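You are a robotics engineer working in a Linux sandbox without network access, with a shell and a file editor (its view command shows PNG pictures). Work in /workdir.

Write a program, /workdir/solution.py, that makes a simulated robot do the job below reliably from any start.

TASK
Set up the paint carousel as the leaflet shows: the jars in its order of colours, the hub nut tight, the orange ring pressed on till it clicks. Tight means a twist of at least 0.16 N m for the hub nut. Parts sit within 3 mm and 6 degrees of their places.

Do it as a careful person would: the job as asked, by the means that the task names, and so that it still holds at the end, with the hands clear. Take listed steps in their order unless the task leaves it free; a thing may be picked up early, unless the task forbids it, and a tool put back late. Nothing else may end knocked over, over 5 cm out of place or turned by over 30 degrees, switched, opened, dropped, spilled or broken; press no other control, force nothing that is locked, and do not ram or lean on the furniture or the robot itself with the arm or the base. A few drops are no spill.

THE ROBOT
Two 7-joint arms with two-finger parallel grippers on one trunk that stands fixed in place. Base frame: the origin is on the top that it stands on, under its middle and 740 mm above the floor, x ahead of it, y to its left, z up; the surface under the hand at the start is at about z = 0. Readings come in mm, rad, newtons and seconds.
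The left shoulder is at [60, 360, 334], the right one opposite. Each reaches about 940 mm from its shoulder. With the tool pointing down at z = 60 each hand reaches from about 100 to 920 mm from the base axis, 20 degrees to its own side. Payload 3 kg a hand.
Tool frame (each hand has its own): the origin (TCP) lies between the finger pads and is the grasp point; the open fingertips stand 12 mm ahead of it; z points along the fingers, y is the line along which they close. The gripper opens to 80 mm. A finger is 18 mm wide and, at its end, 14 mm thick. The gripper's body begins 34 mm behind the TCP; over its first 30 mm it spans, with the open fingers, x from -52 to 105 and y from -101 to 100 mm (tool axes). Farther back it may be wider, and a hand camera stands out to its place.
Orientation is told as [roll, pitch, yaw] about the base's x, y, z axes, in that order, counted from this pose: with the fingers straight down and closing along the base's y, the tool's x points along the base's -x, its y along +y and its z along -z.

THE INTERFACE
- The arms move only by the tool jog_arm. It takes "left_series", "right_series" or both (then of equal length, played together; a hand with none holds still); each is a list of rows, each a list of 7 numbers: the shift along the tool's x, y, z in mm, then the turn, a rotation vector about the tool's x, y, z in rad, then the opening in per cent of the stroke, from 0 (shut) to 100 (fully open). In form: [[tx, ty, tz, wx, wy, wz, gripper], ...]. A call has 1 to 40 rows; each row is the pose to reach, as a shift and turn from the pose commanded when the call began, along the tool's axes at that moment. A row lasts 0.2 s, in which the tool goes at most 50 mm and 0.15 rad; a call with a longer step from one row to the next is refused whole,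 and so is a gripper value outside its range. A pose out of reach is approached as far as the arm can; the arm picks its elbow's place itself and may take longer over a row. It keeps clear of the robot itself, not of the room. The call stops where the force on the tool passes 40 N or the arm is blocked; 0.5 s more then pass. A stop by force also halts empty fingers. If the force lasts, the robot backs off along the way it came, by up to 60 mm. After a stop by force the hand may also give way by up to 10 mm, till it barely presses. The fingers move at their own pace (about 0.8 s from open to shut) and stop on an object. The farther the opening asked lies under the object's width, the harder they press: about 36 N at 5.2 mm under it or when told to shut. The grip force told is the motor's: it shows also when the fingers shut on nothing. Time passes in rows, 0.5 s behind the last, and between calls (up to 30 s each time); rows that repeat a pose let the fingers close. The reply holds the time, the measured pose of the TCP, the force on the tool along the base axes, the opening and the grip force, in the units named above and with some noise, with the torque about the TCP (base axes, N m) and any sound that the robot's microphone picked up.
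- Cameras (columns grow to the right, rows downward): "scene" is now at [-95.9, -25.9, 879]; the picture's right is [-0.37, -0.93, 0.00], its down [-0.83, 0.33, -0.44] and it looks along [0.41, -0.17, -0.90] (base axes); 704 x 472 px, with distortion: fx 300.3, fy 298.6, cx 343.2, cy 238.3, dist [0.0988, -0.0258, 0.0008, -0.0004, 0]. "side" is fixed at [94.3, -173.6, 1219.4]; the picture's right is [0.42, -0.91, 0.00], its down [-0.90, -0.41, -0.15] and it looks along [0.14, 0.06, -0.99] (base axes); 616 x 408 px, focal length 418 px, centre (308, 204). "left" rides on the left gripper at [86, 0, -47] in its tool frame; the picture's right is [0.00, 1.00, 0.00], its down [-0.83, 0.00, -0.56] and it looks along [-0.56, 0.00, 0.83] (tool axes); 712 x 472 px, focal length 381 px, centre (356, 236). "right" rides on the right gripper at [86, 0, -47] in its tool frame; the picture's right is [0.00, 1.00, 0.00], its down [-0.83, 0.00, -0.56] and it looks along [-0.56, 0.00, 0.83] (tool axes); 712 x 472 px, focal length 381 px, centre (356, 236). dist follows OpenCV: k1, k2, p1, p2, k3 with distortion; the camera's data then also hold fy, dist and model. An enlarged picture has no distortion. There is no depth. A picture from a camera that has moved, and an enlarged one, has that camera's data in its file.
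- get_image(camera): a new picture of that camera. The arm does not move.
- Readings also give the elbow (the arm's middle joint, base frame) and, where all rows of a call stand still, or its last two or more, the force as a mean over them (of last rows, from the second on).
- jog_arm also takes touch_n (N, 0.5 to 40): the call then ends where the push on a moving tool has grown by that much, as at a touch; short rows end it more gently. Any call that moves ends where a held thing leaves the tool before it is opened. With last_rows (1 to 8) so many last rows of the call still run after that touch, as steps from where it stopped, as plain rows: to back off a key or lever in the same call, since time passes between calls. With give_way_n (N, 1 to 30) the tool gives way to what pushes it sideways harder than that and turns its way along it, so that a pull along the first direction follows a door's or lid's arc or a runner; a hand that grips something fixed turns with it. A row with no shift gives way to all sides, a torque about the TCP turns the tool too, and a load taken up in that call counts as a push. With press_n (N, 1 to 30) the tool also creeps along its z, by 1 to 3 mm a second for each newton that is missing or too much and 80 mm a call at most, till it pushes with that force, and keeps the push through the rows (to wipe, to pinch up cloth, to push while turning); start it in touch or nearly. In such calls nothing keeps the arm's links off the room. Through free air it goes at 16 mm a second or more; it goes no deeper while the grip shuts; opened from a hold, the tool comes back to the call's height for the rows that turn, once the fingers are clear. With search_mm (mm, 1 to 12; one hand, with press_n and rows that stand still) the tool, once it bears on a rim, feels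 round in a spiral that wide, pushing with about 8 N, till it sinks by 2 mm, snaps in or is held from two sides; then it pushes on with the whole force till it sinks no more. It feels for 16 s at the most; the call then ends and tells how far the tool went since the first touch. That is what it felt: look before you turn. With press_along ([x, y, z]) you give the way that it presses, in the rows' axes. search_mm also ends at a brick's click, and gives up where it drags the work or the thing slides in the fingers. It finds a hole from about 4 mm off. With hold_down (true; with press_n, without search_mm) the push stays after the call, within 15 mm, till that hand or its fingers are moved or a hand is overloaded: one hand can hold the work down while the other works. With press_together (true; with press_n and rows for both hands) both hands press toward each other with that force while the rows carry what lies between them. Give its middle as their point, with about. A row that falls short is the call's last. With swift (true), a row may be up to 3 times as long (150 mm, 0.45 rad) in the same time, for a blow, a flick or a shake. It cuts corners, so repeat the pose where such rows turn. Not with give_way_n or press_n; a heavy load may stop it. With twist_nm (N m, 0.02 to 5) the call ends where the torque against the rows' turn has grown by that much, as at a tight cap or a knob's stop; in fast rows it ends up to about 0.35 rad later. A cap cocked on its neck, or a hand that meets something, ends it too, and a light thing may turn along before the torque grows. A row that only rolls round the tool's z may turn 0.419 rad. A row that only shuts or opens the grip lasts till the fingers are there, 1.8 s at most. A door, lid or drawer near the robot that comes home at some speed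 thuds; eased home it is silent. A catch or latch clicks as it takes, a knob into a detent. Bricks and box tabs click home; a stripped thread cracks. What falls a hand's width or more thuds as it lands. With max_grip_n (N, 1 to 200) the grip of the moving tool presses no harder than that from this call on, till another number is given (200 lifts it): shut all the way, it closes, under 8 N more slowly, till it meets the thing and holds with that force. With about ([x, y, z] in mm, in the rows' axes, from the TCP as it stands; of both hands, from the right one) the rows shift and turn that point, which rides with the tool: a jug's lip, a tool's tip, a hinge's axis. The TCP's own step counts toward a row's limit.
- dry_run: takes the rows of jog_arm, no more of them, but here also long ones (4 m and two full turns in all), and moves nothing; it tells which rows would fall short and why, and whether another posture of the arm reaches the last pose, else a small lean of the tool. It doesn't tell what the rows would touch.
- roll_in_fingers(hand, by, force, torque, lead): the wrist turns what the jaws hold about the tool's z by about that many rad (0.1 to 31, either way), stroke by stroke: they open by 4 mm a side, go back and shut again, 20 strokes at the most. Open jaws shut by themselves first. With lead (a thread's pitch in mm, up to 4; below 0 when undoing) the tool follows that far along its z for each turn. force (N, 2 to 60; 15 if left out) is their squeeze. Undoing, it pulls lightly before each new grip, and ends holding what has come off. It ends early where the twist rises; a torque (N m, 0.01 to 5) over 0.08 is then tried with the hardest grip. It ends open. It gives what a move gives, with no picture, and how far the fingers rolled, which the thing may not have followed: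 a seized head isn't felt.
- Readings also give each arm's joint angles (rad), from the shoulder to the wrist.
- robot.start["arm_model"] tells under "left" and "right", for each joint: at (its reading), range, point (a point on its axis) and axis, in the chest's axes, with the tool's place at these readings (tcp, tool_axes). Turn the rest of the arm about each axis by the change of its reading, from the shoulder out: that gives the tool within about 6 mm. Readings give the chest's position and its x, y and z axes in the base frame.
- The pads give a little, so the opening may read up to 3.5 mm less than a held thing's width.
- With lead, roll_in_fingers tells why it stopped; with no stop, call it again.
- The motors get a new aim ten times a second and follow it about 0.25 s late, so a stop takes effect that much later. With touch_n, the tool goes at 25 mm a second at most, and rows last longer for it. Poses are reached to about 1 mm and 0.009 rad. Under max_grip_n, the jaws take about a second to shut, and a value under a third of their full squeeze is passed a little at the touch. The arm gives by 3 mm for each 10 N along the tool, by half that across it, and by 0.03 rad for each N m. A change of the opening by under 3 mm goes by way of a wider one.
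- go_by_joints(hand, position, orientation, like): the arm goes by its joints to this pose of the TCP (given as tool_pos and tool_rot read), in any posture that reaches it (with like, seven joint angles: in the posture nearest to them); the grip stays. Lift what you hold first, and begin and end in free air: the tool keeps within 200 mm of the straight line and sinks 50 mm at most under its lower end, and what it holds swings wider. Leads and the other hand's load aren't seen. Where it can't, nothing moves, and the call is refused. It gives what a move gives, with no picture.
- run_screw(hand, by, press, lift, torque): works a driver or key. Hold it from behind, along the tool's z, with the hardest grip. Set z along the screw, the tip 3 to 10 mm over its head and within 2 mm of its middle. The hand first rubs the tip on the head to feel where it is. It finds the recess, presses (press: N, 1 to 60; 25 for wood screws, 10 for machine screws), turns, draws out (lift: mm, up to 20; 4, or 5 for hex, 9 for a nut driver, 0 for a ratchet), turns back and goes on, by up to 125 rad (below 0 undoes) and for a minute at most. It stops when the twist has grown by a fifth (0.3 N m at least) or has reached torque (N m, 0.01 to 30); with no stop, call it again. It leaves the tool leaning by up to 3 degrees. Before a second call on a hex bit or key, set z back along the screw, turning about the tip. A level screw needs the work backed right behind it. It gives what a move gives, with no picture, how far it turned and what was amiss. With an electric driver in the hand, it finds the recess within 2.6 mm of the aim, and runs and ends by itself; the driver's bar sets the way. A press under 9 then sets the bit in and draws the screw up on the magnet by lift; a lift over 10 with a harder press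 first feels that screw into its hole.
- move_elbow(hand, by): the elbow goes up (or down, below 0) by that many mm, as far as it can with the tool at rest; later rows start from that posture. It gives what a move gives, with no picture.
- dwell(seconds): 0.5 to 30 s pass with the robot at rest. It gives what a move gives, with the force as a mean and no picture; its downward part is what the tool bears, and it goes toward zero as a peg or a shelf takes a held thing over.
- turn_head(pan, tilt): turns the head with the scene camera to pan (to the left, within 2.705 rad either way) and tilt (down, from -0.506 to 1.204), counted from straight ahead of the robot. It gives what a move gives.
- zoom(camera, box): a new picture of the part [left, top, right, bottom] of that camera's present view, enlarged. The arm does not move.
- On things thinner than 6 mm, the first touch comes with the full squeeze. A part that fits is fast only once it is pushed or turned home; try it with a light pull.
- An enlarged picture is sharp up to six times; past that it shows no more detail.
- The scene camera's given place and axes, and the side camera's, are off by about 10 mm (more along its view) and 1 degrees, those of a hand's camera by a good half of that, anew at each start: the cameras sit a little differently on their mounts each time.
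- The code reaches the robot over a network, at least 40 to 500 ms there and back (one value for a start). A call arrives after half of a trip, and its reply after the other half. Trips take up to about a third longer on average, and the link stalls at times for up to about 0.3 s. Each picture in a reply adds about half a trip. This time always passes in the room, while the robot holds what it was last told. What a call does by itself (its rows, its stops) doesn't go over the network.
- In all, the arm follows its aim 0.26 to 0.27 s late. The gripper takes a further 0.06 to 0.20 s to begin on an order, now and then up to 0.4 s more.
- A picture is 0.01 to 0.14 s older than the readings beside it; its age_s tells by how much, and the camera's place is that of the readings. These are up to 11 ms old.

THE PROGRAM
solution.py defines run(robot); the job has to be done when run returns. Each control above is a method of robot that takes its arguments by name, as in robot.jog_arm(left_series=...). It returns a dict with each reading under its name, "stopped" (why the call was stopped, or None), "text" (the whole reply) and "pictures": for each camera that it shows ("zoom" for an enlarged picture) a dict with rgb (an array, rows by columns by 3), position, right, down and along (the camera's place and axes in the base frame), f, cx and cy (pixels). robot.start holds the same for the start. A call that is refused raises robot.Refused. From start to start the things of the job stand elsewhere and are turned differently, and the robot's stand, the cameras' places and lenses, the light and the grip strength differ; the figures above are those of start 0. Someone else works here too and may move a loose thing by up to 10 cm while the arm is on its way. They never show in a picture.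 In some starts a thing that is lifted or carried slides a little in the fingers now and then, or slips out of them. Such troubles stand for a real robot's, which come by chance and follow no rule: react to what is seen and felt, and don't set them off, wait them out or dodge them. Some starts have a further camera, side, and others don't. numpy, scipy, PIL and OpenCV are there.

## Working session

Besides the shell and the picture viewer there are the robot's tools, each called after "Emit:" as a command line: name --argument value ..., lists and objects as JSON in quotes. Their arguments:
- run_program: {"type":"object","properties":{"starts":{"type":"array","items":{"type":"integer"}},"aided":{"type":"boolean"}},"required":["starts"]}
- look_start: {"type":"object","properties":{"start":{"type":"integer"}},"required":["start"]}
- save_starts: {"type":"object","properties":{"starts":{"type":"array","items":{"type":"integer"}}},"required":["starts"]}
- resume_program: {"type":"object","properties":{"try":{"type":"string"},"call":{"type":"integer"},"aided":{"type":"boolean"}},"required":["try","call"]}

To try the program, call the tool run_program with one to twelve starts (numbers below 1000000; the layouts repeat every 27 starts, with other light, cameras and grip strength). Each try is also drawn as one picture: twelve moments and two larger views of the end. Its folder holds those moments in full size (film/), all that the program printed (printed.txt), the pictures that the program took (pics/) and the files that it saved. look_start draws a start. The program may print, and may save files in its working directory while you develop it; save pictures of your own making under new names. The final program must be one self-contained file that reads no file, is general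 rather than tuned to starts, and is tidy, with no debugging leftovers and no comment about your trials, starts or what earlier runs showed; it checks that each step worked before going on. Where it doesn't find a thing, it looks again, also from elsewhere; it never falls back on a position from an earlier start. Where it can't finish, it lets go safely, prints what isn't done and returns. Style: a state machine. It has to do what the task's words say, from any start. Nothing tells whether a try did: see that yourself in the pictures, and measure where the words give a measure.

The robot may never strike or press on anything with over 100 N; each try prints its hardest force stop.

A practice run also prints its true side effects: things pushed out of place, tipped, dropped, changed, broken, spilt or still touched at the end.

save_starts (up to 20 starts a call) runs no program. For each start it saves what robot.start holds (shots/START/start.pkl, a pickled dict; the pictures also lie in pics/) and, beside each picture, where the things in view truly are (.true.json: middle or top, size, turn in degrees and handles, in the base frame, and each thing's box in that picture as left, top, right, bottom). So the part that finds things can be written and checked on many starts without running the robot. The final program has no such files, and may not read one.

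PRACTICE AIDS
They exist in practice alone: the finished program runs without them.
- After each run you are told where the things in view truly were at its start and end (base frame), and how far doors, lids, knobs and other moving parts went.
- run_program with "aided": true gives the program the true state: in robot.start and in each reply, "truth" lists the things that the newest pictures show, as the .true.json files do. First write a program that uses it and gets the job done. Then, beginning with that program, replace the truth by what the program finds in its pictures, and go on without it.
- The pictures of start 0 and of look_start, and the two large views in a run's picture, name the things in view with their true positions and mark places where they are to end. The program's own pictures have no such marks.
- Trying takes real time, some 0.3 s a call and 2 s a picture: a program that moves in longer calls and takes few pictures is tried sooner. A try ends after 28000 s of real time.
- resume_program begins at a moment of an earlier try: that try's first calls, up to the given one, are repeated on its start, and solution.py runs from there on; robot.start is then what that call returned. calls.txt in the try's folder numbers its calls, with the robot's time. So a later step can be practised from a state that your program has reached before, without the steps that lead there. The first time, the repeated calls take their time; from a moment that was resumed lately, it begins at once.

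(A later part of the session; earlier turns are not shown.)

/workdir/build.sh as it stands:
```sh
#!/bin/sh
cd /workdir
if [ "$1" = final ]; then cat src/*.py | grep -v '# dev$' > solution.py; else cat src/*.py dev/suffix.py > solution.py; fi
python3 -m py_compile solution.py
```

```bash
cd /workdir; ./build.sh final; for s in 20 50; do echo == $s; grep "^CASE\|press_n\|^   seat\|^   rim\|TROUBLE\|SLIDE\|^END\|Traceback\|examine" runs/042_start$s/log.txt | sed 's/; the commanded.*//; s/stopped in row [0-9]* ([a-z]* hand)//; s/  */ /g' | cut -c1-210; done; grep -n "force on the tool pass\|overload\|blocked" runs/042_start20/log.txt | cut -c1-300
```

```text
== 20
 seat [0.25 0.15 0.6 ]
CASE 0 0 0
 158 272.3 jog r 8 {'press_n': 8} [411.2, -336.5, 39.5] [-0.003, 0.002, 1.578] F [-0.8, -0.5, 8.2] Mz 0.01 o 35.8 q3 -0.089
 159 277.3 jog r 8 {'press_n': 10, 'search_mm': 5} [411.2, -334.4, 39.4] [-0.019, 0.005, 1.539] F [0.1, -0.5, 0.5] Mz 0.04 o 35.8 q3 -0.093 : it sank and bears again, or is held from two sides
 seat [1.02 1.61 8.9 ]
 TROUBLE it does not go into its place
CASE 0 -2.5 0
 165 288.9 jog r 8 {'press_n': 8} [410.6, -338.2, 39.2] [0.0, 0.007, 1.574] F [-2.3, 1.7, 7.1] Mz -0.03 o 35.8 q3 -0.112
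 166 300.9 jog r 8 {'press_n': 10, 'search_mm': 5} [410.8, -335.8, 37.8] [-0.007, 0.023, 1.567] F [-1.4, -0.7, 0.2] Mz 0.01 o 35.8 q3 -0.154 : it sank and bears again, or is held from two sides
 seat [0.62 2.71 7.3 ]
 TROUBLE it does not go into its place
CASE 2 2 0
 200 349.5 jog r 8 {'press_n': 8} [412.1, -333.9, 39.7] [-0.005, 0.002, 1.565] F [-2.1, -1.0, 9.1] Mz -0.01 o 35.3 q3 0.002
 201 354.2 jog r 8 {'press_n': 10, 'search_mm': 5} [409.2, -334.4, 30.8] [-0.004, 0.003, 1.565] F [-0.2, -0.7, 0.6] Mz -0.01 o 35.3 q3 -0.01 : it sank and bears again, or is held from two sides
 seat [-2.98 0.02 0. ]
 rim 1.6:0.94 10.8:0.52 16.6:0.62 12.7:0.60 9.9:0.71
 SLIDE [-6.74 0. -1.58] 0.1770036374242338
 examine [ 580. -581. 13.] -> [ 580.2 -580.9 13. ] [0. 0. 1.] q 1.03 n 260 [0.95 0.09] | 0.0:1.03 0.0:1.03 0.0:1.00 0.0:1.00
CASE 0 4.5 0
 292 475.1 jog r 8 {'press_n': 8} [411.0, -330.3, 39.3] [-0.002, -0.001, 1.569] F [-2.9, 0.3, 7.9] Mz 0.02 o 35.1 q3 0.129
 293 482.6 jog r 8 {'press_n': 10, 'search_mm': 5} [403.5, -330.7, 39.6] [-0.007, 0.009, 1.571] F [-0.7, 0.4, 2.2] Mz 0.04 o 35.1 q3 0.075 : it sank and bears again, or is held from two sides
 seat [-6.68 -0.44 9.3 ]
 TROUBLE it does not go into its place
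 SLIDE [ 2.28 0.02 -1.35] 0.015303289347813631
CASE 0 -6 1
 rim 8.1:0.84 8.0:0.92 7.7:0.71 14.6:0.60 18.1:0.56
 TROUBLE it is not seen in its place
 rim 7.7:0.56 6.1:0.81 10.5:0.57 8.7:0.80 10.8:0.55
 examine [ 412. -341. 12.] -> [ 411.2 -337.1 23.8] [-0.07 0.1 0.99] q 0.72 n 165 [0.93 0.06] | 0.1:0.72 0.1:0.65 0.1:0.65 0.0:0.64
 examine [ 411. -337. 24.] -> [ 410.8 -336.9 22.1] [-0. 0.16 0.99] q 0.82 n 248 [0.92 0.04] | 0.2:0.82 0.2:0.82 0.2:0.80 0.2:0.80
 examine [ 581. -581. 13.] -> [ 581.4 -581.7 13. ] [0. 0. 1.] q 1.02 n 260 [0.96 0.11] | 0.0:1.02 0.0:1.02 0.0:1.00 0.0:1.00
CASE 0 0 0
 385 616.8 jog r 8 {'press_n': 8} [410.7, -335.7, 30.1] [-0.003, 0.003, 1.576] F [-0.5, 0.1, 6.1] Mz 0.02 o 35.4 q3 0.066
 seat [ 0.52 0.15 -0.2 ]
 rim 1.5:0.84 8.1:0.69 1.5:0.75 8.5:0.74 15.0:0.65
 433 686.6 jog r 8 {'press_n': 8} [371.1, -159.7, 82.8] [0.004, -0.007, 0.787] F [0.5, 1.0, -2.7] Mz 0.04 o 38.5 q3 0.567
 434 692.4 jog r 8 {'press_n': 10, 'search_mm': 5} [370.4, -159.2, 78.7] [0.002, -0.004, 0.78] F [1.0, 0.2, -2.5] Mz -0.03 o 38.5 q3 0.539 : it sank and bears again, or is held from two sides
 seat [-0.48 1.07 -0.2 ]
 459 733.1 jog r 8 {'press_n': 8, 'search_mm': 3} [370.9, -159.9, 114.1] [0.0, 0.0, 3.137] F [0.5, -0.4, -0.3] Mz 0.06 o 31.2 q3 0.002 : it sank and bears again, or is held from two sides
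 460 736.5 jog r 13 {'press_n': 3} [370.0, -160.9, 114.0] [-0.002, 0.0, 1.63] F [-4.1, -2.9, 3.6] Mz 0.07 o 31.2 q3 0.068
 TROUBLE the right arm fell short of its aim
 examine [126. 218. 21.] -> [126.1 217.9 21. ] [0. 0. 1.] q 0.88 n 386 [0.87 0.04] | 0.0:0.88 3.1:0.59 1.6:0.34 1.6:0.32
 TROUBLE it is no longer where it was
 examine [310. 212. 21.] -> [310.1 212. 21. ] [0. 0. 1.] q 0.88 n 383 [0.91 0.07] | 0.0:0.88 0.0:0.80 0.1:0.70 0.1:0.70
 TROUBLE the left arm was stopped: : the held thing left the tool
 examine [297. 190. 21.] -> [297.7 190.2 21. ] [0. 0. 1.] q 0.84 n 384 [0.91 0.04] | 0.0:0.84 0.0:0.81 0.1:0.74 0.1:0.71
 seat [-0.99 -1.28 1.1 ]
 seat [-0.1 0.41 -0.1 ]
 seat [-0.17 -0.66 -0.6 ]
 seat [-0.33 0.4 0.5 ]
 seat [ 0.35 0.24 -0.3 ]
 seat [0.03 0.27 0.1 ]
 seat [-0.59 0.14 0.4 ]
 seat [0.17 0.18 0.1 ]
 seat [ 0.14 -0.37 0.9 ]
 seat [-0.15 -0.12 -0.3 ]
 908 1446.3 jog l 8 {'press_n': 8} [325.1, -85.0, 94.8] [0.0, -0.009, -2.864] F [-2.2, 2.8, 7.1] Mz 0.02 o 34.9 q3 0.302
 seat [-0. 0.31 -1.5 ]
 TROUBLE the right arm was stopped: : the held thing left the tool
 examine [252. 271. 21.] -> [252.3 271. 21. ] [0. 0. 1.] q 0.81 n 386 [0.66 0.03] | 0.0:0.81 3.1:0.53 1.6:0.30 1.6:0.28
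 seat [ 0.29 -0.03 0. ]
 1011 1608.5 jog l 8 {'press_n': 8} [333.8, -334.9, 56.3] [-0.003, -0.003, 2.087] F [-0.7, -0.2, -0.5] Mz -0.01 o 52.5 q3 0.499
 1012 1626.0 jog l 8 {'press_n': 10, 'search_mm': 5} [333.5, -334.0, 48.7] [0.005, 0.005, 2.161] F [2.6, -0.9, 6.0] Mz 0.04 o 51.7 q3 0.494
 seat [-1.64 1.79 -3.1 ]
 seat [ 0.12 -0.46 0.4 ]
 1061 1706.6 jog l 8 {'press_n': 8, 'search_mm': 3} [334.3, -336.6, 66.2] [-0.013, 0.031, 1.824] F [0.4, 0.6, 1.8] Mz -0.02 o 57.8 q3 0.445 heard: snap : it sank and bears again, or is held from two sides
 rim 1.5:0.67 7.9:0.39 3.0:0.57 2.0:0.78 11.0:0.50
END calls 1074 dry 280 real 2240
== 50
 TROUBLE the left arm fell short of its aim
 examine [280. 539. 13.] -> [280.3 539.1 13. ] [0. 0. 1.] q 0.98 n 274 [0.93 0.05] | 0.0:0.98 0.0:0.98 0.0:0.97 0.0:0.97
CASE 0 0 0
 seat [0.21 0.2 0.4 ]
 rim 1.5:0.88 1.5:0.90 6.5:0.86 10.0:0.63 1.6:0.87
 SLIDE [3.06 0. 1.22] 0.10134048560114725
CASE 0 2.5 0
 165 281.6 jog l 8 {'press_n': 8} [310.8, -183.3, 30.6] [0.0, -0.005, -1.574] F [-1.6, 1.9, 9.6] Mz -0.04 o 35.2 q3 0.482
 seat [ 0.51 -0.55 1.45]
 rim 0.9:0.99 1.7:0.96 7.3:0.78 9.2:0.71 1.6:0.91
 SLIDE [3.31 0.01 2.04] 0.12570631139241464
 examine [500. 539. 13.] -> [500.3 538.9 13. ] [0. 0. 1.] q 0.97 n 300 [0.92 0.03] | 0.0:0.97 0.0:0.97 0.0:0.97 0.0:0.97
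 TROUBLE the fingers did not close on it
 examine [471. 474. 13.] -> [471.4 473.5 13. ] [0. 0. 1.] q 0.97 n 292 [0.92 0.04] | 0.0:0.97 0.0:0.97 0.0:0.94 0.0:0.94
CASE -2 0 0
 315 514.8 jog l 8 {'press_n': 8} [308.8, -186.3, 38.5] [-0.007, 0.002, -1.564] F [0.5, 0.6, 8.3] Mz 0.01 o 35.7 q3 0.494
 316 519.1 jog l 8 {'press_n': 10, 'search_mm': 5} [308.8, -186.1, 29.9] [0.014, -0.003, -1.562] F [-0.4, 0.7, 1.2] Mz -0.02 o 35.7 q3 0.464 : it sank and bears again, or is held from two sides
 seat [ 0.51 -0.14 0.3 ]
 rim 1.6:0.87 1.5:0.87 5.0:0.64 1.6:0.93 8.9:0.62
 SLIDE [ 4.53 -0.02 3.04] 0.17678165158105288
 examine [500. 536. 13.] -> [500.4 535.7 13. ] [0. 0. 1.] q 0.93 n 300 [0.92 0.03] | 0.0:0.93 0.0:0.93 0.0:0.93 0.0:0.93
CASE 0 -4.5 0
 408 659.4 jog l 8 {'press_n': 8} [310.0, -191.0, 39.6] [0.0, -0.016, -1.569] F [-0.7, 1.5, 7.0] Mz -0.04 o 35.4 q3 0.463
 409 666.4 jog l 8 {'press_n': 10, 'search_mm': 5} [308.7, -190.5, 39.9] [0.017, -0.018, -1.559] F [0.7, -0.5, 0.0] Mz -0.04 o 35.4 q3 0.445 : it sank and bears again, or is held from two sides
 seat [-1.59 -0.46 8.8 ]
 TROUBLE it does not go into its place
CASE 0 6 1
 rim 8.1:0.91 9.2:0.84 8.1:0.87 15.5:0.46 15.6:0.43
 TROUBLE it is not seen in its place
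 rim 8.5:0.82 12.0:0.50 8.5:0.83 8.3:0.49 8.1:0.60
 examine [ 310. -188. 24.] -> [ 310.8 -185.3 23. ] [-0.05 -0.14 0.99] q 0.85 n 179 [0.9 0.02] | 0.2:0.85 0.1:0.83 0.1:0.83 0.0:0.59
 examine [ 311. -185. 23.] -> [ 310.6 -185.1 22.9] [-0.06 -0.15 0.99] q 0.86 n 255 [0.88 0.01] | 0.2:0.86 0.2:0.85 0.2:0.84 0.2:0.84
 rim -0.5:0.62 6.1:0.54 9.6:0.56 5.4:0.57 8.9:0.48
 rim -0.8:0.42 7.2:0.26 7.0:0.37 8.9:0.31 9.0:0.28
 TROUBLE the fingers did not close on it
 rim 6.9:0.70 9.9:0.57 8.3:0.63 6.9:0.74 6.3:0.68
 examine [ 278. -300. 13.] -> [ 278.1 -300. 13. ] [0. 0. 1.] q 0.91 n 300 [0.92 0.06] | 0.0:0.91 0.0:0.91 0.0:0.88 0.0:0.88
CASE 0 0 0
 seat [-0.38 0.3 0.3 ]
 rim 2.1:0.94 2.0:0.91 9.0:0.76 2.2:0.93 6.0:0.84
END calls 548 dry 147 real 1112
```

```bash
cd /workdir && ls && wc -l src/*.py solution.py && cat src/h_job.py
```

```text
__pycache__
build.sh
dev
log.txt
pics
runs
shots
solution.py
src
start0
v
    16 src/a_head.py
   257 src/b_geom.py
    87 src/c_kit.py
   202 src/d_vision.py
   464 src/e_find.py
   199 src/f_arm.py
   406 src/g_room.py
   658 src/h_job.py
  2276 solution.py
  4565 total

# ---------------------------------------------------------------- the job

# Where the cameras look over the table from: side, the camera's place, the tool's pitch and yaw.
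SURVEY = [("left", (400, 380, 480), 0.35, 0), ("left", (200, 170, 480), 0.6, 0),
          ("right", (200, -170, 480), 0.6, 0), ("right", (400, -250, 480), 0.35, 0)]
CORNERS = [("left", (330, 600, 420), 0.6, 0.9), ("left", (480, 200, 420), 0.5, -1.5),
           ("right", (480, -200, 420), 0.5, 1.5), ("right", (330, -600, 420), 0.6, -0.9)]
PATIENCE = 14  # troubles with one part before the job is given up
MOST_STEPS = 900


class GiveUp(Exception):
    """The job cannot be finished."""


class Job:
    """The state machine: each state is a method that returns the next one.

    wake - survey - calibrate - locate, and then for each part:
    choose - plan - approach - grasp - carry - align - seat | thread, tighten | snap_on - release - verify.
    A part that is in the way, out of one arm's reach or on its side goes by set_aside and set_down first.
    Any trouble leads to recover, and on to put_back or search. Last come inspect and centre.
    """

    def __init__(self, robot):
        self.arms = [Arm(robot, side) for side in ("left", "right")]
        self.arm, self.room, self.views = None, Room(), []
        self.name, self.grip, self.move, self.goal = None, None, None, None  # the part at hand and its plan
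        self.aside, self.rough = False, False  # whether it goes to a free spot, and by a rough grasp
        self.held, self.held_as_seen = None, None  # its pose in the tool's frame
        self.just_found = None  # the part that was looked at closely since the last grasp
        self.hemmed_in = {}  # the parts that room is being made for, and where
        self.fastened = set()  # the parts that were felt to get tight or heard to click
        self.troubles, self.asides, self.dead_ends, self.centrings = Counter(), Counter(), Counter(), 0
        self.rng = np.random.default_rng(0)

    def run(self):
        state = self.wake
        for _ in range(MOST_STEPS):
            try:
                state = state()
            except (Trouble, ValueError, cv2.error) as trouble:  # the last two: a picture that shows too little
                print(f"{self.name or 'setting out'}: {trouble}")
                self.troubles[self.name] += 1
                state = self.recover if self.troubles[self.name] <= PATIENCE else None
            except GiveUp as reason:
                print(f"{self.name}: {reason}")
                state = None
            if not state:
                break
        self.finish()

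    # -- moving about and looking

    def use(self, arm):
        """Makes this the arm at work; the other one goes to its rest."""
        if self.arm not in (None, arm):
            self.park()
        self.arm = arm

    def park(self):
        arm = self.arm
        if offset(arm.pose, arm.rest)[0] < 20 or self.travel(arm.rest):
            return
        for shift in (120 * UP, 120 * LEVEL[0], 120 * unit(arm.rest.p - arm.pose.p)):
            if self.travel(arm.pose.shifted(shift)) and self.travel(arm.rest):
                return
        raise Trouble(f"the {arm.side} arm has no way to its rest")

    def rise(self):
        """Takes the hand up to the travel height by the clearest way that the arm can go."""
        arm, bodies = self.arm, self.room.bodies(but=[self.name])
        if arm.pose.p[2] > TRAVEL_HEIGHT - 10:
            return
        backs = (-arm.pose.R[:, 2], UP) if arm.pose.p[2] < HOVER else (0 * UP,)
        ways = [[hover, top] for back in backs for top, hover, _ in ladders(arm, arm.pose, back)]
        gaps = [clearance(way, hand_points(arm.aim), bodies, 8.0) for way in ways]
        for gap, way in sorted(zip(gaps, ways), key=lambda option: -option[0]):
            if arm.can_follow(way):
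                return arm.go(way) if gap > 3 else arm.go(way, touch_n=8)

    def travel(self, pose):
        """Takes the empty hand to a pose at the travel height or over it, if there is a way.
        The arm itself keeps clear of the robot."""
        self.rise()
        arm, things = self.arm, self.room.things()
        points = hand_points(arm.aim)
        here, there = clearance([arm.pose], points, things), clearance([pose], points, things)
        for stops in routes(arm, arm.pose, pose):
            path = arm.swing([arm.pose] + stops)
            if there > 5 and clearance([arm.pose] + path, points, things) >= min(here, there, 12) - 3:
                if all(arm.jump(stop) for stop in stops):
                    return True
                path = arm.swing([arm.pose] + stops)
                if arm.can_follow(path):
                    arm.go(path)
                    return True
        return False

    def look_from(self, pose):
        if not (self.arm.can_reach(pose) and self.travel(pose)):
            return []
        if self.arm.aim < Arm.STROKE:
            self.arm.open(Arm.STROKE)
        return [self.arm.look()]

    def look_round(self, stations):
        views = []
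        for side, place, pitch, yaw in stations:
            self.use(next(arm for arm in self.arms if arm.side == side))
            views += self.look_from(camera_pose(np.array(place), 0, yaw, pitch))
        return views

    def look_at(self, point, distance, count, pitch=0.35, span=None):
        """Pictures of a point from different sides, if need be from farther off and lower down;
        with `span`, enlarged ones. The hands stay ahead of the shoulders, away from the mast."""
        views, screens = [], [body for body in self.room.bodies() if body.distance(point) > 12]
        for away, slope, apart in ((distance, pitch, 1.3), (distance + 80, -0.3, 0.7)):
            poses = [camera_pose(point, away, yaw, slope) for yaw in np.arange(12) * np.pi / 6]
            poses = [pose for pose in poses if min(pose.p[0], wrist_of(pose)[0]) > self.arm.shoulder[0]
                     and not any(body.hides(point[None], pose.world(CAMERA_PLACE)) for body in screens)]
            for arm in sorted(self.arms, key=lambda arm: reach_cost(arm, point) + (arm is not self.arm)):
                for _, pose in rated(arm, poses, hand_points(Arm.STROKE), self.room.bodies()):
                    if len(views) < count and all(offset(pose, view.tool)[1] > apart for view in views):
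                        self.use(arm)
                        views += [arm.enlarge(view, point, span) if span else view for view in self.look_from(pose)]
        return views

    def close_views(self, point):
        return self.look_at(point, 255, 3, pitch=0.0, span=SHAPES[self.name].radius + 36)

    def ever_wider_looks(self, point):
        if point is not None:
            yield self.look_at(point, 330, 2)
            yield self.look_round(SURVEY)
        for station in CORNERS:
            yield self.look_round([station])
        if point is None:
            yield self.look_round(SURVEY)

    def near(self, point, but=()):
        return [body for body in self.room.bodies(but) if body.distance(point) < 200]

    def identify(self, views):
        """Brings the loose parts' poses up to date with what these views show."""
        room = self.room
        if "turntable" not in room.parts:
            pose = find_turntable(views, room.fixed())
            room.parts.update({"turntable": pose} if pose else {})
        loose = [name for name in room.waiting()
                 if name != "turntable" and (name not in room.parts or room.parts[name].lean < UPRIGHT)]
        known = room.bodies(but=loose)
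        names = [name for name in loose if name not in room.parts
                 or tone_at(views, room.parts[name].world(face_points(name)), known) is not None]
        if names:
            room.parts.update(named(sightings(views, names, known), names, room.parts))
        print("   parts", {n: p.p[:2].round().tolist() for n, p in room.parts.items() if n in names})  # dev

    def look_closely(self, spot):
        """The part's pose from enlarged pictures of that spot, whichever way up it is; or None."""
        views = self.close_views(spot)
        fit = examine(views, self.name, spot, self.near(spot, but=[self.name]), 2) if views else None
        return fit.pose if fit and fit.quality > 0.45 else None

    def spots_of_part(self, views):
        """Where these views show something like the part, the likeliest first."""
        room, name = self.room, self.name
        if name in room.parts:
            yield room.body(name).middle
        known = room.bodies(but=[name])
        masks = known, [body for body in known if body.shape not in (BASE, TURNTABLE)]
        spots = [spot for masked in masks for spot in coloured_spots(views, name, known, masked)]
        spots += round_spots(views, name, known) if name != "sponge" else []
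        if name in COLOURLESS and "nut" in room.mounted:  # it hardly stands out from the turntable
            spots += list(room.parts["turntable"].world(np.vstack([GROOVE, SOCKETS[JARS.index(name):]]) + 22 * UP))
        fits = [examine(views, name, spot, self.near(spot, but=[name]), 1) for spot in distinct(spots)]
        fits = sorted((fit for fit in fits if fit.quality > 0.2), key=lambda fit: -fit.quality)
        yield from distinct([Body(SHAPES[name], fit.pose).middle for fit in fits])[:3]

    def find_small_part(self, views):
        self.identify(views)
        closer = map(self.look_closely, self.spots_of_part(views))
        return next(filter(None, closer), self.room.parts.get(self.name))

    def recognise(self, views, name, pose):
        """The pose of a part that should be at `pose`, or None if the views don't show it there."""
        blockers = self.near(pose.p, but=[name])
        fit = fit_pose(views, SHAPES[name], pose, level_freedoms(name, pose), (6, 4, 2, 1.5), blockers)
        has_face = name != "turntable" and pose.lean < UPRIGHT
        tone = tone_at(views, fit.pose.world(face_points(name)), blockers) if has_face else None
        print("   recognise", name, fit.pose.p, fit.pose.p - pose.p, "%.3f q %.2f n %d" % (offset(fit.pose, pose)[1], *fit[1:]), tone, tone is not None and tone_gap(tone, name))  # dev
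        return fit.pose if fit.quality > 0.35 and (tone is None or tone_gap(tone, name) < 5) else None

    def is_in_place(self, views, name):
        place = self.room.place_of(name)
        seen = self.recognise(views, name, place)
        if not seen or name == "sponge" and rides_on_rim(views, place, self.near(place.p, but=[name])):
            return False
        return offset(seen, place)[0] < (3.5 if name in (*JARS, "sponge") else 2.8)

    def has_got_into_place(self, views):
        middle = Body(SHAPES[self.name], self.room.place_of(self.name)).middle
        return self.is_in_place(views, self.name) and self.is_in_place(self.close_views(middle), self.name)

    def is_on_its_place(self):
        """Whether the part stands in its place or just over it, so that it can be mounted from there."""
        pose, place = self.room.parts[self.name], self.room.place_of(self.name)
        is_near = norm((pose.p - place.p)[:2]) < 5 and abs(pose.p[2] - place.p[2]) < 14
        return is_near and pose.lean < 2 * UPRIGHT and self.name != "sponge"

    def check_carousel(self, views, blockers=()):
        """Measures how the mounted turntable is turned; it has some play on its shaft."""
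        room = self.room
        blockers = [*blockers, *(room.body(name) for name in room.mounted & {"nut"})]
        fit = fit_pose(views, room.carousel(), room.parts["turntable"], SLIDE_AND_SPIN, (8, 5, 3, 2, 1.5), blockers)
        print("   carousel %.2f deg q %.2f n %d" % (np.degrees(wrap(fit.pose.yaw - self.room.place_of("turntable").yaw)), *fit[1:]))  # dev
        place = room.place_of("turntable")
        if fit.quality < 0.25 or offset(fit.pose, place)[0] > 3:
            raise Trouble("the turntable is not seen in its place")
        room.turn_carousel(Pose((fit.pose.p + place.p) / 2, fit.pose.R))

    def fit_in_fingers(self, view, pose, freedoms=None, reaches=(5, 3, 2, 1, 1)):
        """Fits the held part; the pads leave it free to shift along them and to turn between them."""
        freedoms = freedoms or ((0, 2, 4, 5) if self.name == "turntable" else (0, 2, 4))
        neighbours = [self.room.body(name) for name in self.room.loose_near(pose.p, but=[self.name])]
        return fit_pose([view], SHAPES[self.name], pose, freedoms, reaches, neighbours, view.tool)

    def slide_in_fingers(self, view):
        """How the part has moved in the tool's frame since it was last seen there;
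        None if by less than one picture can tell."""
        before = view.tool * self.held_as_seen
        stayed = self.fit_in_fingers(view, before, (2,), (1,))
        starts = [before.shifted(-drop * UP) for drop in (0, 7)]
        sunk = [self.fit_in_fingers(view, start, (2,)) for start in starts]
        tipped = [self.fit_in_fingers(view, start) for start in starts]
        print("   slid", *["%.2f" % f.quality for f in [stayed, *sunk, *tipped]])  # dev
        options = [(stayed.quality + 0.22, stayed), *((fit.quality + 0.08, fit) for fit in sunk),
                   *((fit.quality, fit) for fit in tipped)]
        best = max(options, key=lambda option: option[0])[1]
        if best.quality < 0.25 or not self.is_holding():
            raise Trouble("it is not seen between the fingers")
        if best is not stayed: print("   SLIDE", view.tool.local(best.pose.p) - self.held_as_seen.p, offset(best.pose, before)[1])  # dev
        distance, angle = offset(best.pose, before)
        if distance < 3 and angle < UPRIGHT:
            return None
        return view.tool.inverse() * best.pose * self.held_as_seen.inverse()

    def is_holding(self):
        if self.held is None or self.arm.aim > 0:
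            return False
        return self.arm.opening > 4 if self.grip.rough else -4.5 < self.arm.opening - self.grip.width < 3

    def is_over_goal(self):
        return self.goal is not None and norm((self.arm.pose.p - self.put().p)[:2]) < 20

    def is_stuck(self):
        """Tries to draw the held part up from its goal."""
        return self.is_over_goal() and self.arm.follow([self.put().shifted(HOVER * UP)], touch_n=12)

    def put(self):
        return self.goal * self.held.inverse()

    # -- states: getting to know the table

    def wake(self):
        for arm in self.arms:
            arm.go([arm.pose.at_height(arm.rest.p[2])])
        for arm in sorted(self.arms, key=lambda arm: -arm.sign * arm.pose.p[1]):
            self.use(arm)
        return self.survey

    def survey(self):
        self.views = self.look_round(SURVEY)
        self.room.base = find_base(self.views) or find_base(self.views + self.look_round(CORNERS))
< truncated lines 299-369 >
...else roughly moved as it lies."""
        spots = {arm: self.spots_for(arm, room) if self.aside else None for arm in self.arms}
        return itertools.islice(self.rough_offers(room, spots), 30) if self.rough else self.proper_offers(room, spots)

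    def proper_offers(self, room, spots):
        name, pose = self.name, room.parts[self.name]
        tilts = TILTS[::-1] if pose.lean > FALLEN else TILTS
        for grips in grips_of(name, pose) if self.aside else [[GRIPS[kind_of(name)]]]:
            planners = [Planner(arm, room, name, grip, spots[arm]) for arm in self.arms for grip in grips]
            for tilt in tilts if self.aside or name == "turntable" else [0.0]:
                offers = [(planner, picks) for planner in planners
                          if (picks := planner.picks(grasps(name, planner.grip, pose, tilt)))]
                if offers: print("   offers", tilt, "aside" * self.aside, [(p.arm.side, p.grip.wide, len(k), round(k[0][0], 1)) for p, k in offers])  # dev
                yield from sorted(offers, key=lambda offer: offer[1][0][0] + (offer[0].arm is not self.arm))

    def rough_offers(self, room, spots):
        name, offered = self.name, {arm: [] for arm in self.arms}
        for grip, pose in rough_grasps(room.body(name), room.bodies(but=[name]), GRIPS[kind_of(name)].force, self.rng):
            for arm in sorted(self.arms, key=lambda arm: awkwardness(arm, pose)):
                if awkwardness(arm, pose) < 14 and all(offset(pose, other)[1] > 0.2 for other in offered[arm]):
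                    planner = Planner(arm, room, name, grip, spots[arm], righting=False)
                    if (picks := planner.picks([pose])) and any(planner.ways_out(pose)):
                        print("   rough", arm.side, pose.p, tool_angles(pose.R), "w %.1f o %.1f c %.1f" % (grip.width, grip.wide, picks[0][0]))  # dev
                        offered[arm].append(pose)
                        yield planner, picks

    def plan(self):
        """Finds an arm and a grasp. A part that cannot go straight to its place is set aside first."""
        for planner, picks in self.offers(self.room):
            self.use(planner.arm)
            self.grip, self.move = planner.grip, planner.search(picks, self.travel)
            if self.move:
                return self.approach
        if self.name in self.room.mounted:
            raise GiveUp("no arm can turn it to the middle of its play")
        return self.make_room if self.aside or self.room.is_crowded(self.name) else self.set_aside

    def set_aside(self):
        self.aside, self.rough = True, False
        self.asides[self.name] += 1
        self.room.shunned.append(self.room.parts[self.name].at_height(0).p)
        if self.asides[self.name] > PATIENCE:
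            raise GiveUp("no arm can take it to its place")
        return self.plan

    def make_room(self):
        """Turns to a neighbour that keeps the hand from the part, or from its place; else to rough grasps."""
        room = self.room
        self.hemmed_in[self.name] = (room.parts[self.name] if self.aside else room.place_of(self.name)).at_height(0).p
        neighbours = room.loose_near(self.hemmed_in[self.name], but=self.hemmed_in)

        def is_free_without(names):
            cleared = room.lacking(names)
            return any(self.offers(cleared)) if self.aside else not cleared.is_crowded(self.name)

        if neighbours and is_free_without(neighbours):
            count = next((k for k in range(1, len(neighbours)) if is_free_without(neighbours[:k])), len(neighbours))
            self.name = neighbours[count - 1]
            return self.set_aside
        if self.aside and not self.rough:
            self.rough = True
            return self.plan
        self.dead_ends[self.name] += 1
        if self.dead_ends[self.name] > 3:
            raise GiveUp("no arm can get at it")
        raise Trouble("no grasp is found")

    def approach(self):
        """Comes down to over the part and looks whether it is still there."""
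        _, hover, _ = self.move.ladder
        self.arm.aim = self.grip.wide
        self.arm.go([hover])
        if self.grip.rough:
            return self.grasp
        believed = self.room.parts[self.name]
        seen = self.recognise([self.arm.look()], self.name, believed)
        if not seen:
            if self.just_found == self.name:  # the fingers will tell
                return self.grasp
            raise Trouble("it is no longer where it was")
        self.room.parts[self.name] = seen
        if offset(seen, believed)[0] > 6:
            return self.plan
        self.move.ladder[1:] = [seen * believed.inverse() * pose for pose in self.move.ladder[1:]]
        return self.grasp

    def grasp(self):
        arm, (_, hover, pick) = self.arm, self.move.ladder
        self.goal, self.just_found = None, None
        if arm.lower(pick, unit(hover.p - pick.p)) > 2.5:
            raise Trouble("the fingers met something on their way down")
        arm.shut(self.grip.force)
        self.held = held_in(arm.pose, self.room.parts[self.name])
        if not self.is_holding():
            raise Trouble("the fingers did not close on it")
        if not self.aside and self.is_on_its_place():
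            self.goal, self.held_as_seen = Pose(self.move.goal.p, spun((arm.pose * self.held).yaw)), None
            return self.centre if self.name in self.room.mounted else self.mounting()
        if self.grip.rough:
            self.goal, self.held_as_seen = self.move.goal, None
            return self.carry
        view = arm.look()
        fit = self.fit_in_fingers(view, view.tool * self.held, reaches=(3, 2, 1, 1))
        print("   held", self.held.p, "seen", view.tool.local(fit.pose.p), fit[1:])  # dev
        is_seen = fit.quality > 0.3 and fit.count > 30  # a neighbour may stand before the camera
        self.held_as_seen, self.goal = view.tool.inverse() * fit.pose if is_seen else self.held, self.move.goal
        return self.carry

    def carry(self):
        top, hover, _ = self.move.ladder
        caution = {"touch_n": 12} if self.grip.rough else {}
        self.arm.go([hover], step=20.0, **caution)
        self.arm.go([top] + self.move.route, step=30.0)
        return self.set_down if self.grip.rough else self.align

    def align(self):
        """Over the goal: looks how the part lies in the fingers and, for a jar, where its socket is."""
        view = self.arm.look()
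        slide, put = self.slide_in_fingers(view), self.put()
        if slide:
            self.held, self.held_as_seen = slide * self.held, slide * self.held_as_seen
        if self.aside:
            if slide:
                part = Body(SHAPES[self.name], put * self.held)
                self.goal = resting(part.shape, part.middle, part.pose.R)
            return self.set_down
        if self.name in JARS:
            self.check_carousel([view], [Body(JAR, view.tool * self.held)])
            self.goal = Pose(self.room.place_of(self.name).p, self.goal.R)
        return self.mounting()

    def mounting(self):
        return {"nut": self.thread, "ring": self.snap_on}.get(self.name, self.seat)

    def set_down(self):
        if self.arm.lower(self.put().shifted(-1.5 * UP)) > (28 if self.grip.rough else 8):
            self.room.shunned.append(self.goal.at_height(0).p)
            raise Trouble("it met something on its way down to the table")
        return self.release

    def seat(self):
        """Lowers the part into its place; if it binds, pushes, and then feels round for the way in."""
        arm, put = self.arm, self.put()
        arm.lower(put)
        for force, options in ((8, {}), (10, {"search_mm": 5})):
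            if arm.pose.p[2] - put.p[2] > 1.5 and self.name not in DROPS:
                arm.press(force, **options)
        print("   seat", arm.pose.p - put.p)  # dev
        if arm.pose.p[2] - put.p[2] > 3.5:
            raise Trouble("it does not go into its place")
        return self.release

    def regrip(self, force):
        """Lets go of the nut, turns the wrist back and takes hold again."""
        arm = self.arm
        arm.open(self.grip.loose)
        arm.twist(min(arm.free_turn - 5.0, 0), step=0.4)
        arm.go([Pose([*self.goal.p[:2], arm.pose.p[2]], tool_axes(0, 0, tool_angles(arm.pose.R)[2]))])
        arm.shut(force)
        if not self.is_holding():
            raise Trouble("the fingers did not close on it")

    def thread(self):
        """Sets the nut on the stud and runs it down until it bears."""
        arm = self.arm
        if arm.lower(self.put().shifted(4 * UP)) > 6:
            arm.press(8, search_mm=3)
        if arm.pose.p[2] - self.put().p[2] > 11:
            raise Trouble("it does not meet the stud as it should")
        arm.twist(min(1.5, arm.free_turn - 0.2), step=0.15, press_n=3)
        for _ in range(12):
            if arm.twist(min(4.6, arm.free_turn - 0.2), THREAD_PITCH, twist_nm=0.1):
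                return self.tighten
            self.regrip(self.grip.force)
        raise Trouble("it does not come to bear")

    def tighten(self):
        arm = self.arm
        arm.shut(200)
        for _ in range(30):
            if arm.free_turn < 0.3:
                self.regrip(200)
            arm.twist(0.06)
            if arm.read("moment")[2] >= TIGHT:
                self.fastened.add("nut")
                return self.release
        raise Trouble("it does not get tight")

    def snap_on(self):
        """Presses the ring onto the cup until it clicks; from on top if the grip is not enough."""
        arm, put = self.arm, self.put()
        arm.sounds.clear()
        if arm.lower(put) > 6:
            arm.press(8, search_mm=3)
        if arm.pose.p[2] - put.p[2] > 6:
            raise Trouble("it does not sit on the cup's rim")
        for force in (15, 20):
            if not arm.sounds:
                arm.press(force)
        if not arm.sounds:
            arm.open(self.grip.loose)
            arm.go([put.shifted(25 * UP)])
            arm.open(34)
            arm.lower(put.shifted(8 * UP))
            arm.press(30)
            arm.go([put.shifted(25 * UP)])
        if not arm.sounds:
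            raise Trouble("it does not click")
        self.fastened.add("ring")
        return self.release

    def release(self):
        arm, room = self.arm, self.room
        stays_put = room.parts[self.name].lean < UPRIGHT and not self.grip.rough
        arm.open(self.grip.loose)
        room.parts[self.name], self.held = self.goal if self.aside else room.place_of(self.name), None
        arm.go([arm.pose.shifted(HOVER * UP)], step=15.0)
        if self.aside:
            return self.verify_aside if stays_put else self.search
        return self.verify

    def verify_aside(self):
        seen = self.recognise([self.arm.look()], self.name, self.room.parts[self.name])
        if not seen:
            raise Trouble("it is not seen where it was set down")
        self.room.parts[self.name] = seen
        return self.choose

    def verify(self):
        room, name, views = self.room, self.name, [self.arm.look()]
        if name in (*JARS, "turntable"):
            self.check_carousel(views, [room.body(name)] if name in JARS else [])
        if name != "turntable":
            room.parts[name] = room.place_of(name)
            if not self.is_in_place(views, name):
                raise Trouble("it is not seen in its place")
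        if name in FASTENERS and name not in self.fastened:
            raise Trouble("it is in its place, but not fast")
        room.mounted.add(name)
        return self.choose

    # -- states: after a trouble, and at the end

    def recover(self):
        arm, room = self.arm, self.room
        if not room.parts:
            return self.survey
        if self.is_holding():
            if self.name in room.mounted or self.is_stuck():
                return self.release
            again = self.is_over_goal() and not self.aside and self.troubles[self.name] % 2
            return self.align if again and self.held_as_seen else self.put_back
        if self.held and self.name not in room.mounted:  # it fell somewhere on the last stretch
            way = (room.parts[self.name].p - arm.pose.p) * [1, 1, 0]
            room.parts[self.name] = Pose(arm.pose.at_height(0).p + way * min(0.5, 80 / (norm(way) + 1)))
        self.held = None
        arm.open(max(arm.aim, self.grip.wide) if self.grip else Arm.STROKE)
        return self.choose if self.name in room.mounted else self.search

    def put_back(self):
        """Takes the part in the hand to a free spot, or to where it was, to be picked up anew."""
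        self.rise()
        self.aside = True
        arm, pose, spots = self.arm, self.room.parts[self.name], self.spots_for(self.arm, self.room)
        planner = Planner(arm, self.room, self.name, self.grip, spots, righting=False)
        found = (planner.route_for([], self.held, planner.puts(arm.pose, self.held))
                 or planner.route_for([], self.held, [(0, pose * self.held.inverse())]))
        if not found:
            raise Trouble("there is no way to set it down")
        route, self.goal = found
        arm.go(route, step=30.0)
        return self.set_down

    def inspect(self):
        """Looks over the finished carousel."""
        room = self.room
        views = self.look_at(room.base.world([0, -60, 80]), 270, 2)
        self.check_carousel(views)
        for name in ("nut", *JARS, "sponge", "ring"):
            if not self.is_in_place(views, name):
                self.name = name
                room.mounted.discard(name)
                raise Trouble("it is no longer seen in its place")
        if offset(room.parts["turntable"], room.place_of("turntable"))[1] > 0.02 and self.centrings < 4:
            self.name, self.aside, self.rough = "turntable", False, False
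            self.centrings += 1
            return self.plan
        return None

    def centre(self):
        """Turns the mounted turntable to the middle of its play."""
        self.goal = self.room.place_of("turntable")
        self.arm.twist(wrap(self.room.parts["turntable"].yaw - self.goal.yaw), step=0.03)
        return self.release

    def finish(self):
        """Puts down what is still in the hand, takes the hands clear and tells how the job stands."""
        with contextlib.suppress(Trouble):
            if self.is_holding() and not self.is_stuck():
                self.put_back()
                self.set_down()
        with contextlib.suppress(Trouble):
            if self.is_holding():
                self.arm.follow([self.arm.pose.at_height(self.grip.height)], touch_n=4)
                self.arm.open(self.grip.loose)
        with contextlib.suppress(Trouble):
            self.park()
        waiting = self.room.waiting()
        print("Not done: " + ", ".join(waiting) if waiting else "All parts are in their places.")


def run(robot):
    Job(robot).run()
```

```bash
cd /workdir && grep -n "rim\|SLIDE\|sponge:\|seat \|recognise sponge" runs/042_start50/log.txt | cut -c1-200 | head -120
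```

```text
43:   recognise sponge [224.3  254.99   0.  ] [-0.47  0.08  0.  ] 0.002 q 0.83 n 86 [ 0.15 -0.01 -0.53] 0.23436467
66:   recognise sponge [280.26 539.66   0.  ] [ 0.26 -0.34 -0.  ] 0.003 q 0.80 n 86 [-0.   -0.   -0.54] 0.52628356
77:   recognise sponge [280.86 539.91   0.  ] [0.6  0.25 0.  ] 0.004 q 0.87 n 86 [-0.   -0.   -0.55] 0.51402164
81:sponge: the left arm fell short of its aim
91:   recognise sponge [ 310.28 -185.73    5.  ] [0. 0. 0.] 0.000 q 0.00 n 0 None False
113:   recognise sponge [280.93 540.44  -0.  ] [ 0.61  1.32 -0.  ] 0.004 q 0.92 n 86 [-0.02 -0.   -0.55] 0.59411854
133:   seat [0.21 0.2  0.4 ]
139:   recognise sponge [ 310.08 -184.13    5.  ] [-0.21  1.6   0.  ] 0.003 q 0.79 n 68 [ 0.17  0.   -0.56] 0.3791383
140:   rim 1.5:0.88 1.5:0.90 6.5:0.86 10.0:0.63 1.6:0.87
148:   recognise sponge [ 309.58 -184.89    5.  ] [-0.71  0.84 -0.  ] 0.003 q 0.43 n 68 [ 0.12  0.   -0.56] 0.172301
163:   SLIDE [3.06 0.   1.22] 0.10134048560114725
173:   recognise sponge [357.33 541.62   1.83] [-0.96 -1.35  0.  ] 0.002 q 0.56 n 88 [-0.01 -0.   -0.54] 0.5485749
182:   recognise sponge [356.97 541.13   1.83] [-0.36 -0.49  0.  ] 0.014 q 0.69 n 86 [-0.1   0.01 -0.55] 1.0175059
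203:   seat [ 0.51 -0.55  1.45]
209:   recognise sponge [ 310.68 -186.04    5.  ] [ 0.4 -0.3 -0. ] 0.001 q 0.91 n 68 [ 0.09  0.01 -0.57] 0.1866832
210:   rim 0.9:0.99 1.7:0.96 7.3:0.78 9.2:0.71 1.6:0.91
218:   recognise sponge [ 310.15 -185.27    5.  ] [-0.14  0.46  0.  ] 0.001 q 0.43 n 68 [ 0.12  0.   -0.56] 0.19388288
233:   SLIDE [3.31 0.01 2.04] 0.12570631139241464
243:   recognise sponge [359.09 541.64   2.26] [ 1.   -1.69  0.  ] 0.013 q 0.65 n 88 None False
252:   recognise sponge [359.86 541.05   2.26] [ 0.77 -0.59  0.  ] 0.003 q 0.65 n 88 None False
280:   recognise sponge [ 310.28 -185.73    5.  ] [0. 0. 0.] 0.000 q 0.00 n 0 None False
299:   recognise sponge [500.33 538.9    0.  ] [0. 0. 0.] 0.000 q 0.00 n 86 [-0.02  0.01 -0.03] 2.5754056
306:sponge: the fingers did not close on it
316:   recognise sponge [ 310.28 -185.73    5.  ] [0. 0. 0.] 0.000 q 0.00 n 0 None False
336:   recognise sponge [471.18 474.54  -0.  ] [-0.19  1.02  0.  ] 0.004 q 0.92 n 86 [-0.21  0.03 -0.57] 1.5833412
359:   recognise sponge [500.06 540.01   0.  ] [0.06 0.01 0.  ] 0.001 q 0.86 n 86 [ 0.01  0.01 -0.56] 0.49044606
370:   recognise sponge [501.35 539.51   0.  ] [ 1.28 -0.51  0.  ] 0.007 q 0.91 n 86 [ 0.05  0.   -0.56] 0.31420383
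391:   seat [ 0.51 -0.14  0.3 ]
397:   recognise sponge [ 308.74 -184.94    5.  ] [-1.54  0.79  0.  ] 0.007 q 0.78 n 68 [ 0.1   0.   -0.56] 0.14897992
398:   rim 1.6:0.87 1.5:0.87 5.0:0.64 1.6:0.93 8.9:0.62
406:   recognise sponge [ 307.56 -185.97    5.  ] [-2.73 -0.23  0.  ] 0.017 q 0.79 n 68 [ 0.13  0.   -0.56] 0.19780622
421:   SLIDE [ 4.53 -0.02  3.04] 0.17678165158105288
431:   recognise sponge [356.87 542.81   3.17] [-0.4  -1.89  0.  ] 0.017 q 0.57 n 88 None False
440:   recognise sponge [357.34 542.65   3.17] [ 0.48 -0.16 -0.  ] 0.000 q 0.53 n 88 None False
468:   recognise sponge [ 310.28 -185.73    5.  ] [0. 0. 0.] 0.000 q 0.00 n 0 None False
488:   recognise sponge [500.79 535.73  -0.  ] [ 0.44  0.03 -0.  ] 0.005 q 0.84 n 86 [ 0.17 -0.   -0.54] 0.33558163
509:   seat [-1.59 -0.46  8.8 ]
511:sponge: it does not go into its place
526:   recognise sponge [ 309.73 -187.44    5.  ] [-0.56 -1.71  0.  ] 0.017 q 0.44 n 68 [ 0.1   0.   -0.57] 0.17341012
527:   rim 8.1:0.91 9.2:0.84 8.1:0.87 15.5:0.46 15.6:0.43
529:sponge: it is not seen in its place
540:   recognise sponge [ 310.45 -186.51    5.  ] [ 0.16 -0.78  0.  ] 0.016 q 0.58 n 136 [ 0.08  0.   -0.55] 0.15978
541:   rim 8.5:0.82 12.0:0.50 8.5:0.83 8.3:0.49 8.1:0.60
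561:   recognise sponge [ 311.35 -182.54   10.02] [-0.    0.68  0.  ] 0.009 q 0.86 n 78 None False
597:   recognise sponge [ 309.74 -187.65    5.  ] [-0.55 -1.92 -0.  ] 0.028 q 0.59 n 136 [-0.09 -0.11  0.23] 3.8449595
598:   rim -0.5:0.62 6.1:0.54 9.6:0.56 5.4:0.57 8.9:0.48
609:   recognise sponge [ 310.43 -183.55    5.  ] [0.14 2.19 0.  ] 0.001 q 0.36 n 204 [-0.42 -0.1   0.22] 4.5368323
610:   rim -0.8:0.42 7.2:0.26 7.0:0.37 8.9:0.31 9.0:0.28
617:   recognise sponge [ 313.43 -185.27    5.  ] [3.14 0.47 0.  ] 0.126 q 0.39 n 70 [-0.31 -0.11  0.23] 4.2732105
624:sponge: the fingers did not close on it
635:   recognise sponge [ 305.13 -184.73    5.  ] [-5.15  1.    0.  ] 0.001 q 0.57 n 150 [-0.04 -0.11  0.23] 3.806847
636:   rim 6.9:0.70 9.9:0.57 8.3:0.63 6.9:0.74 6.3:0.68
660:   recognise sponge [ 278.28 -300.73    0.  ] [ 0.21 -0.74  0.  ] 0.003 q 0.86 n 86 [ 0.01  0.01 -0.58] 0.5231156
679:   seat [-0.38  0.3   0.3 ]
685:   recognise sponge [ 309.77 -184.02    5.  ] [-0.51  1.72  0.  ] 0.002 q 0.76 n 68 [ 0.1   0.   -0.56] 0.13572605
686:   rim 2.1:0.94 2.0:0.91 9.0:0.76 2.2:0.93 6.0:0.84
```

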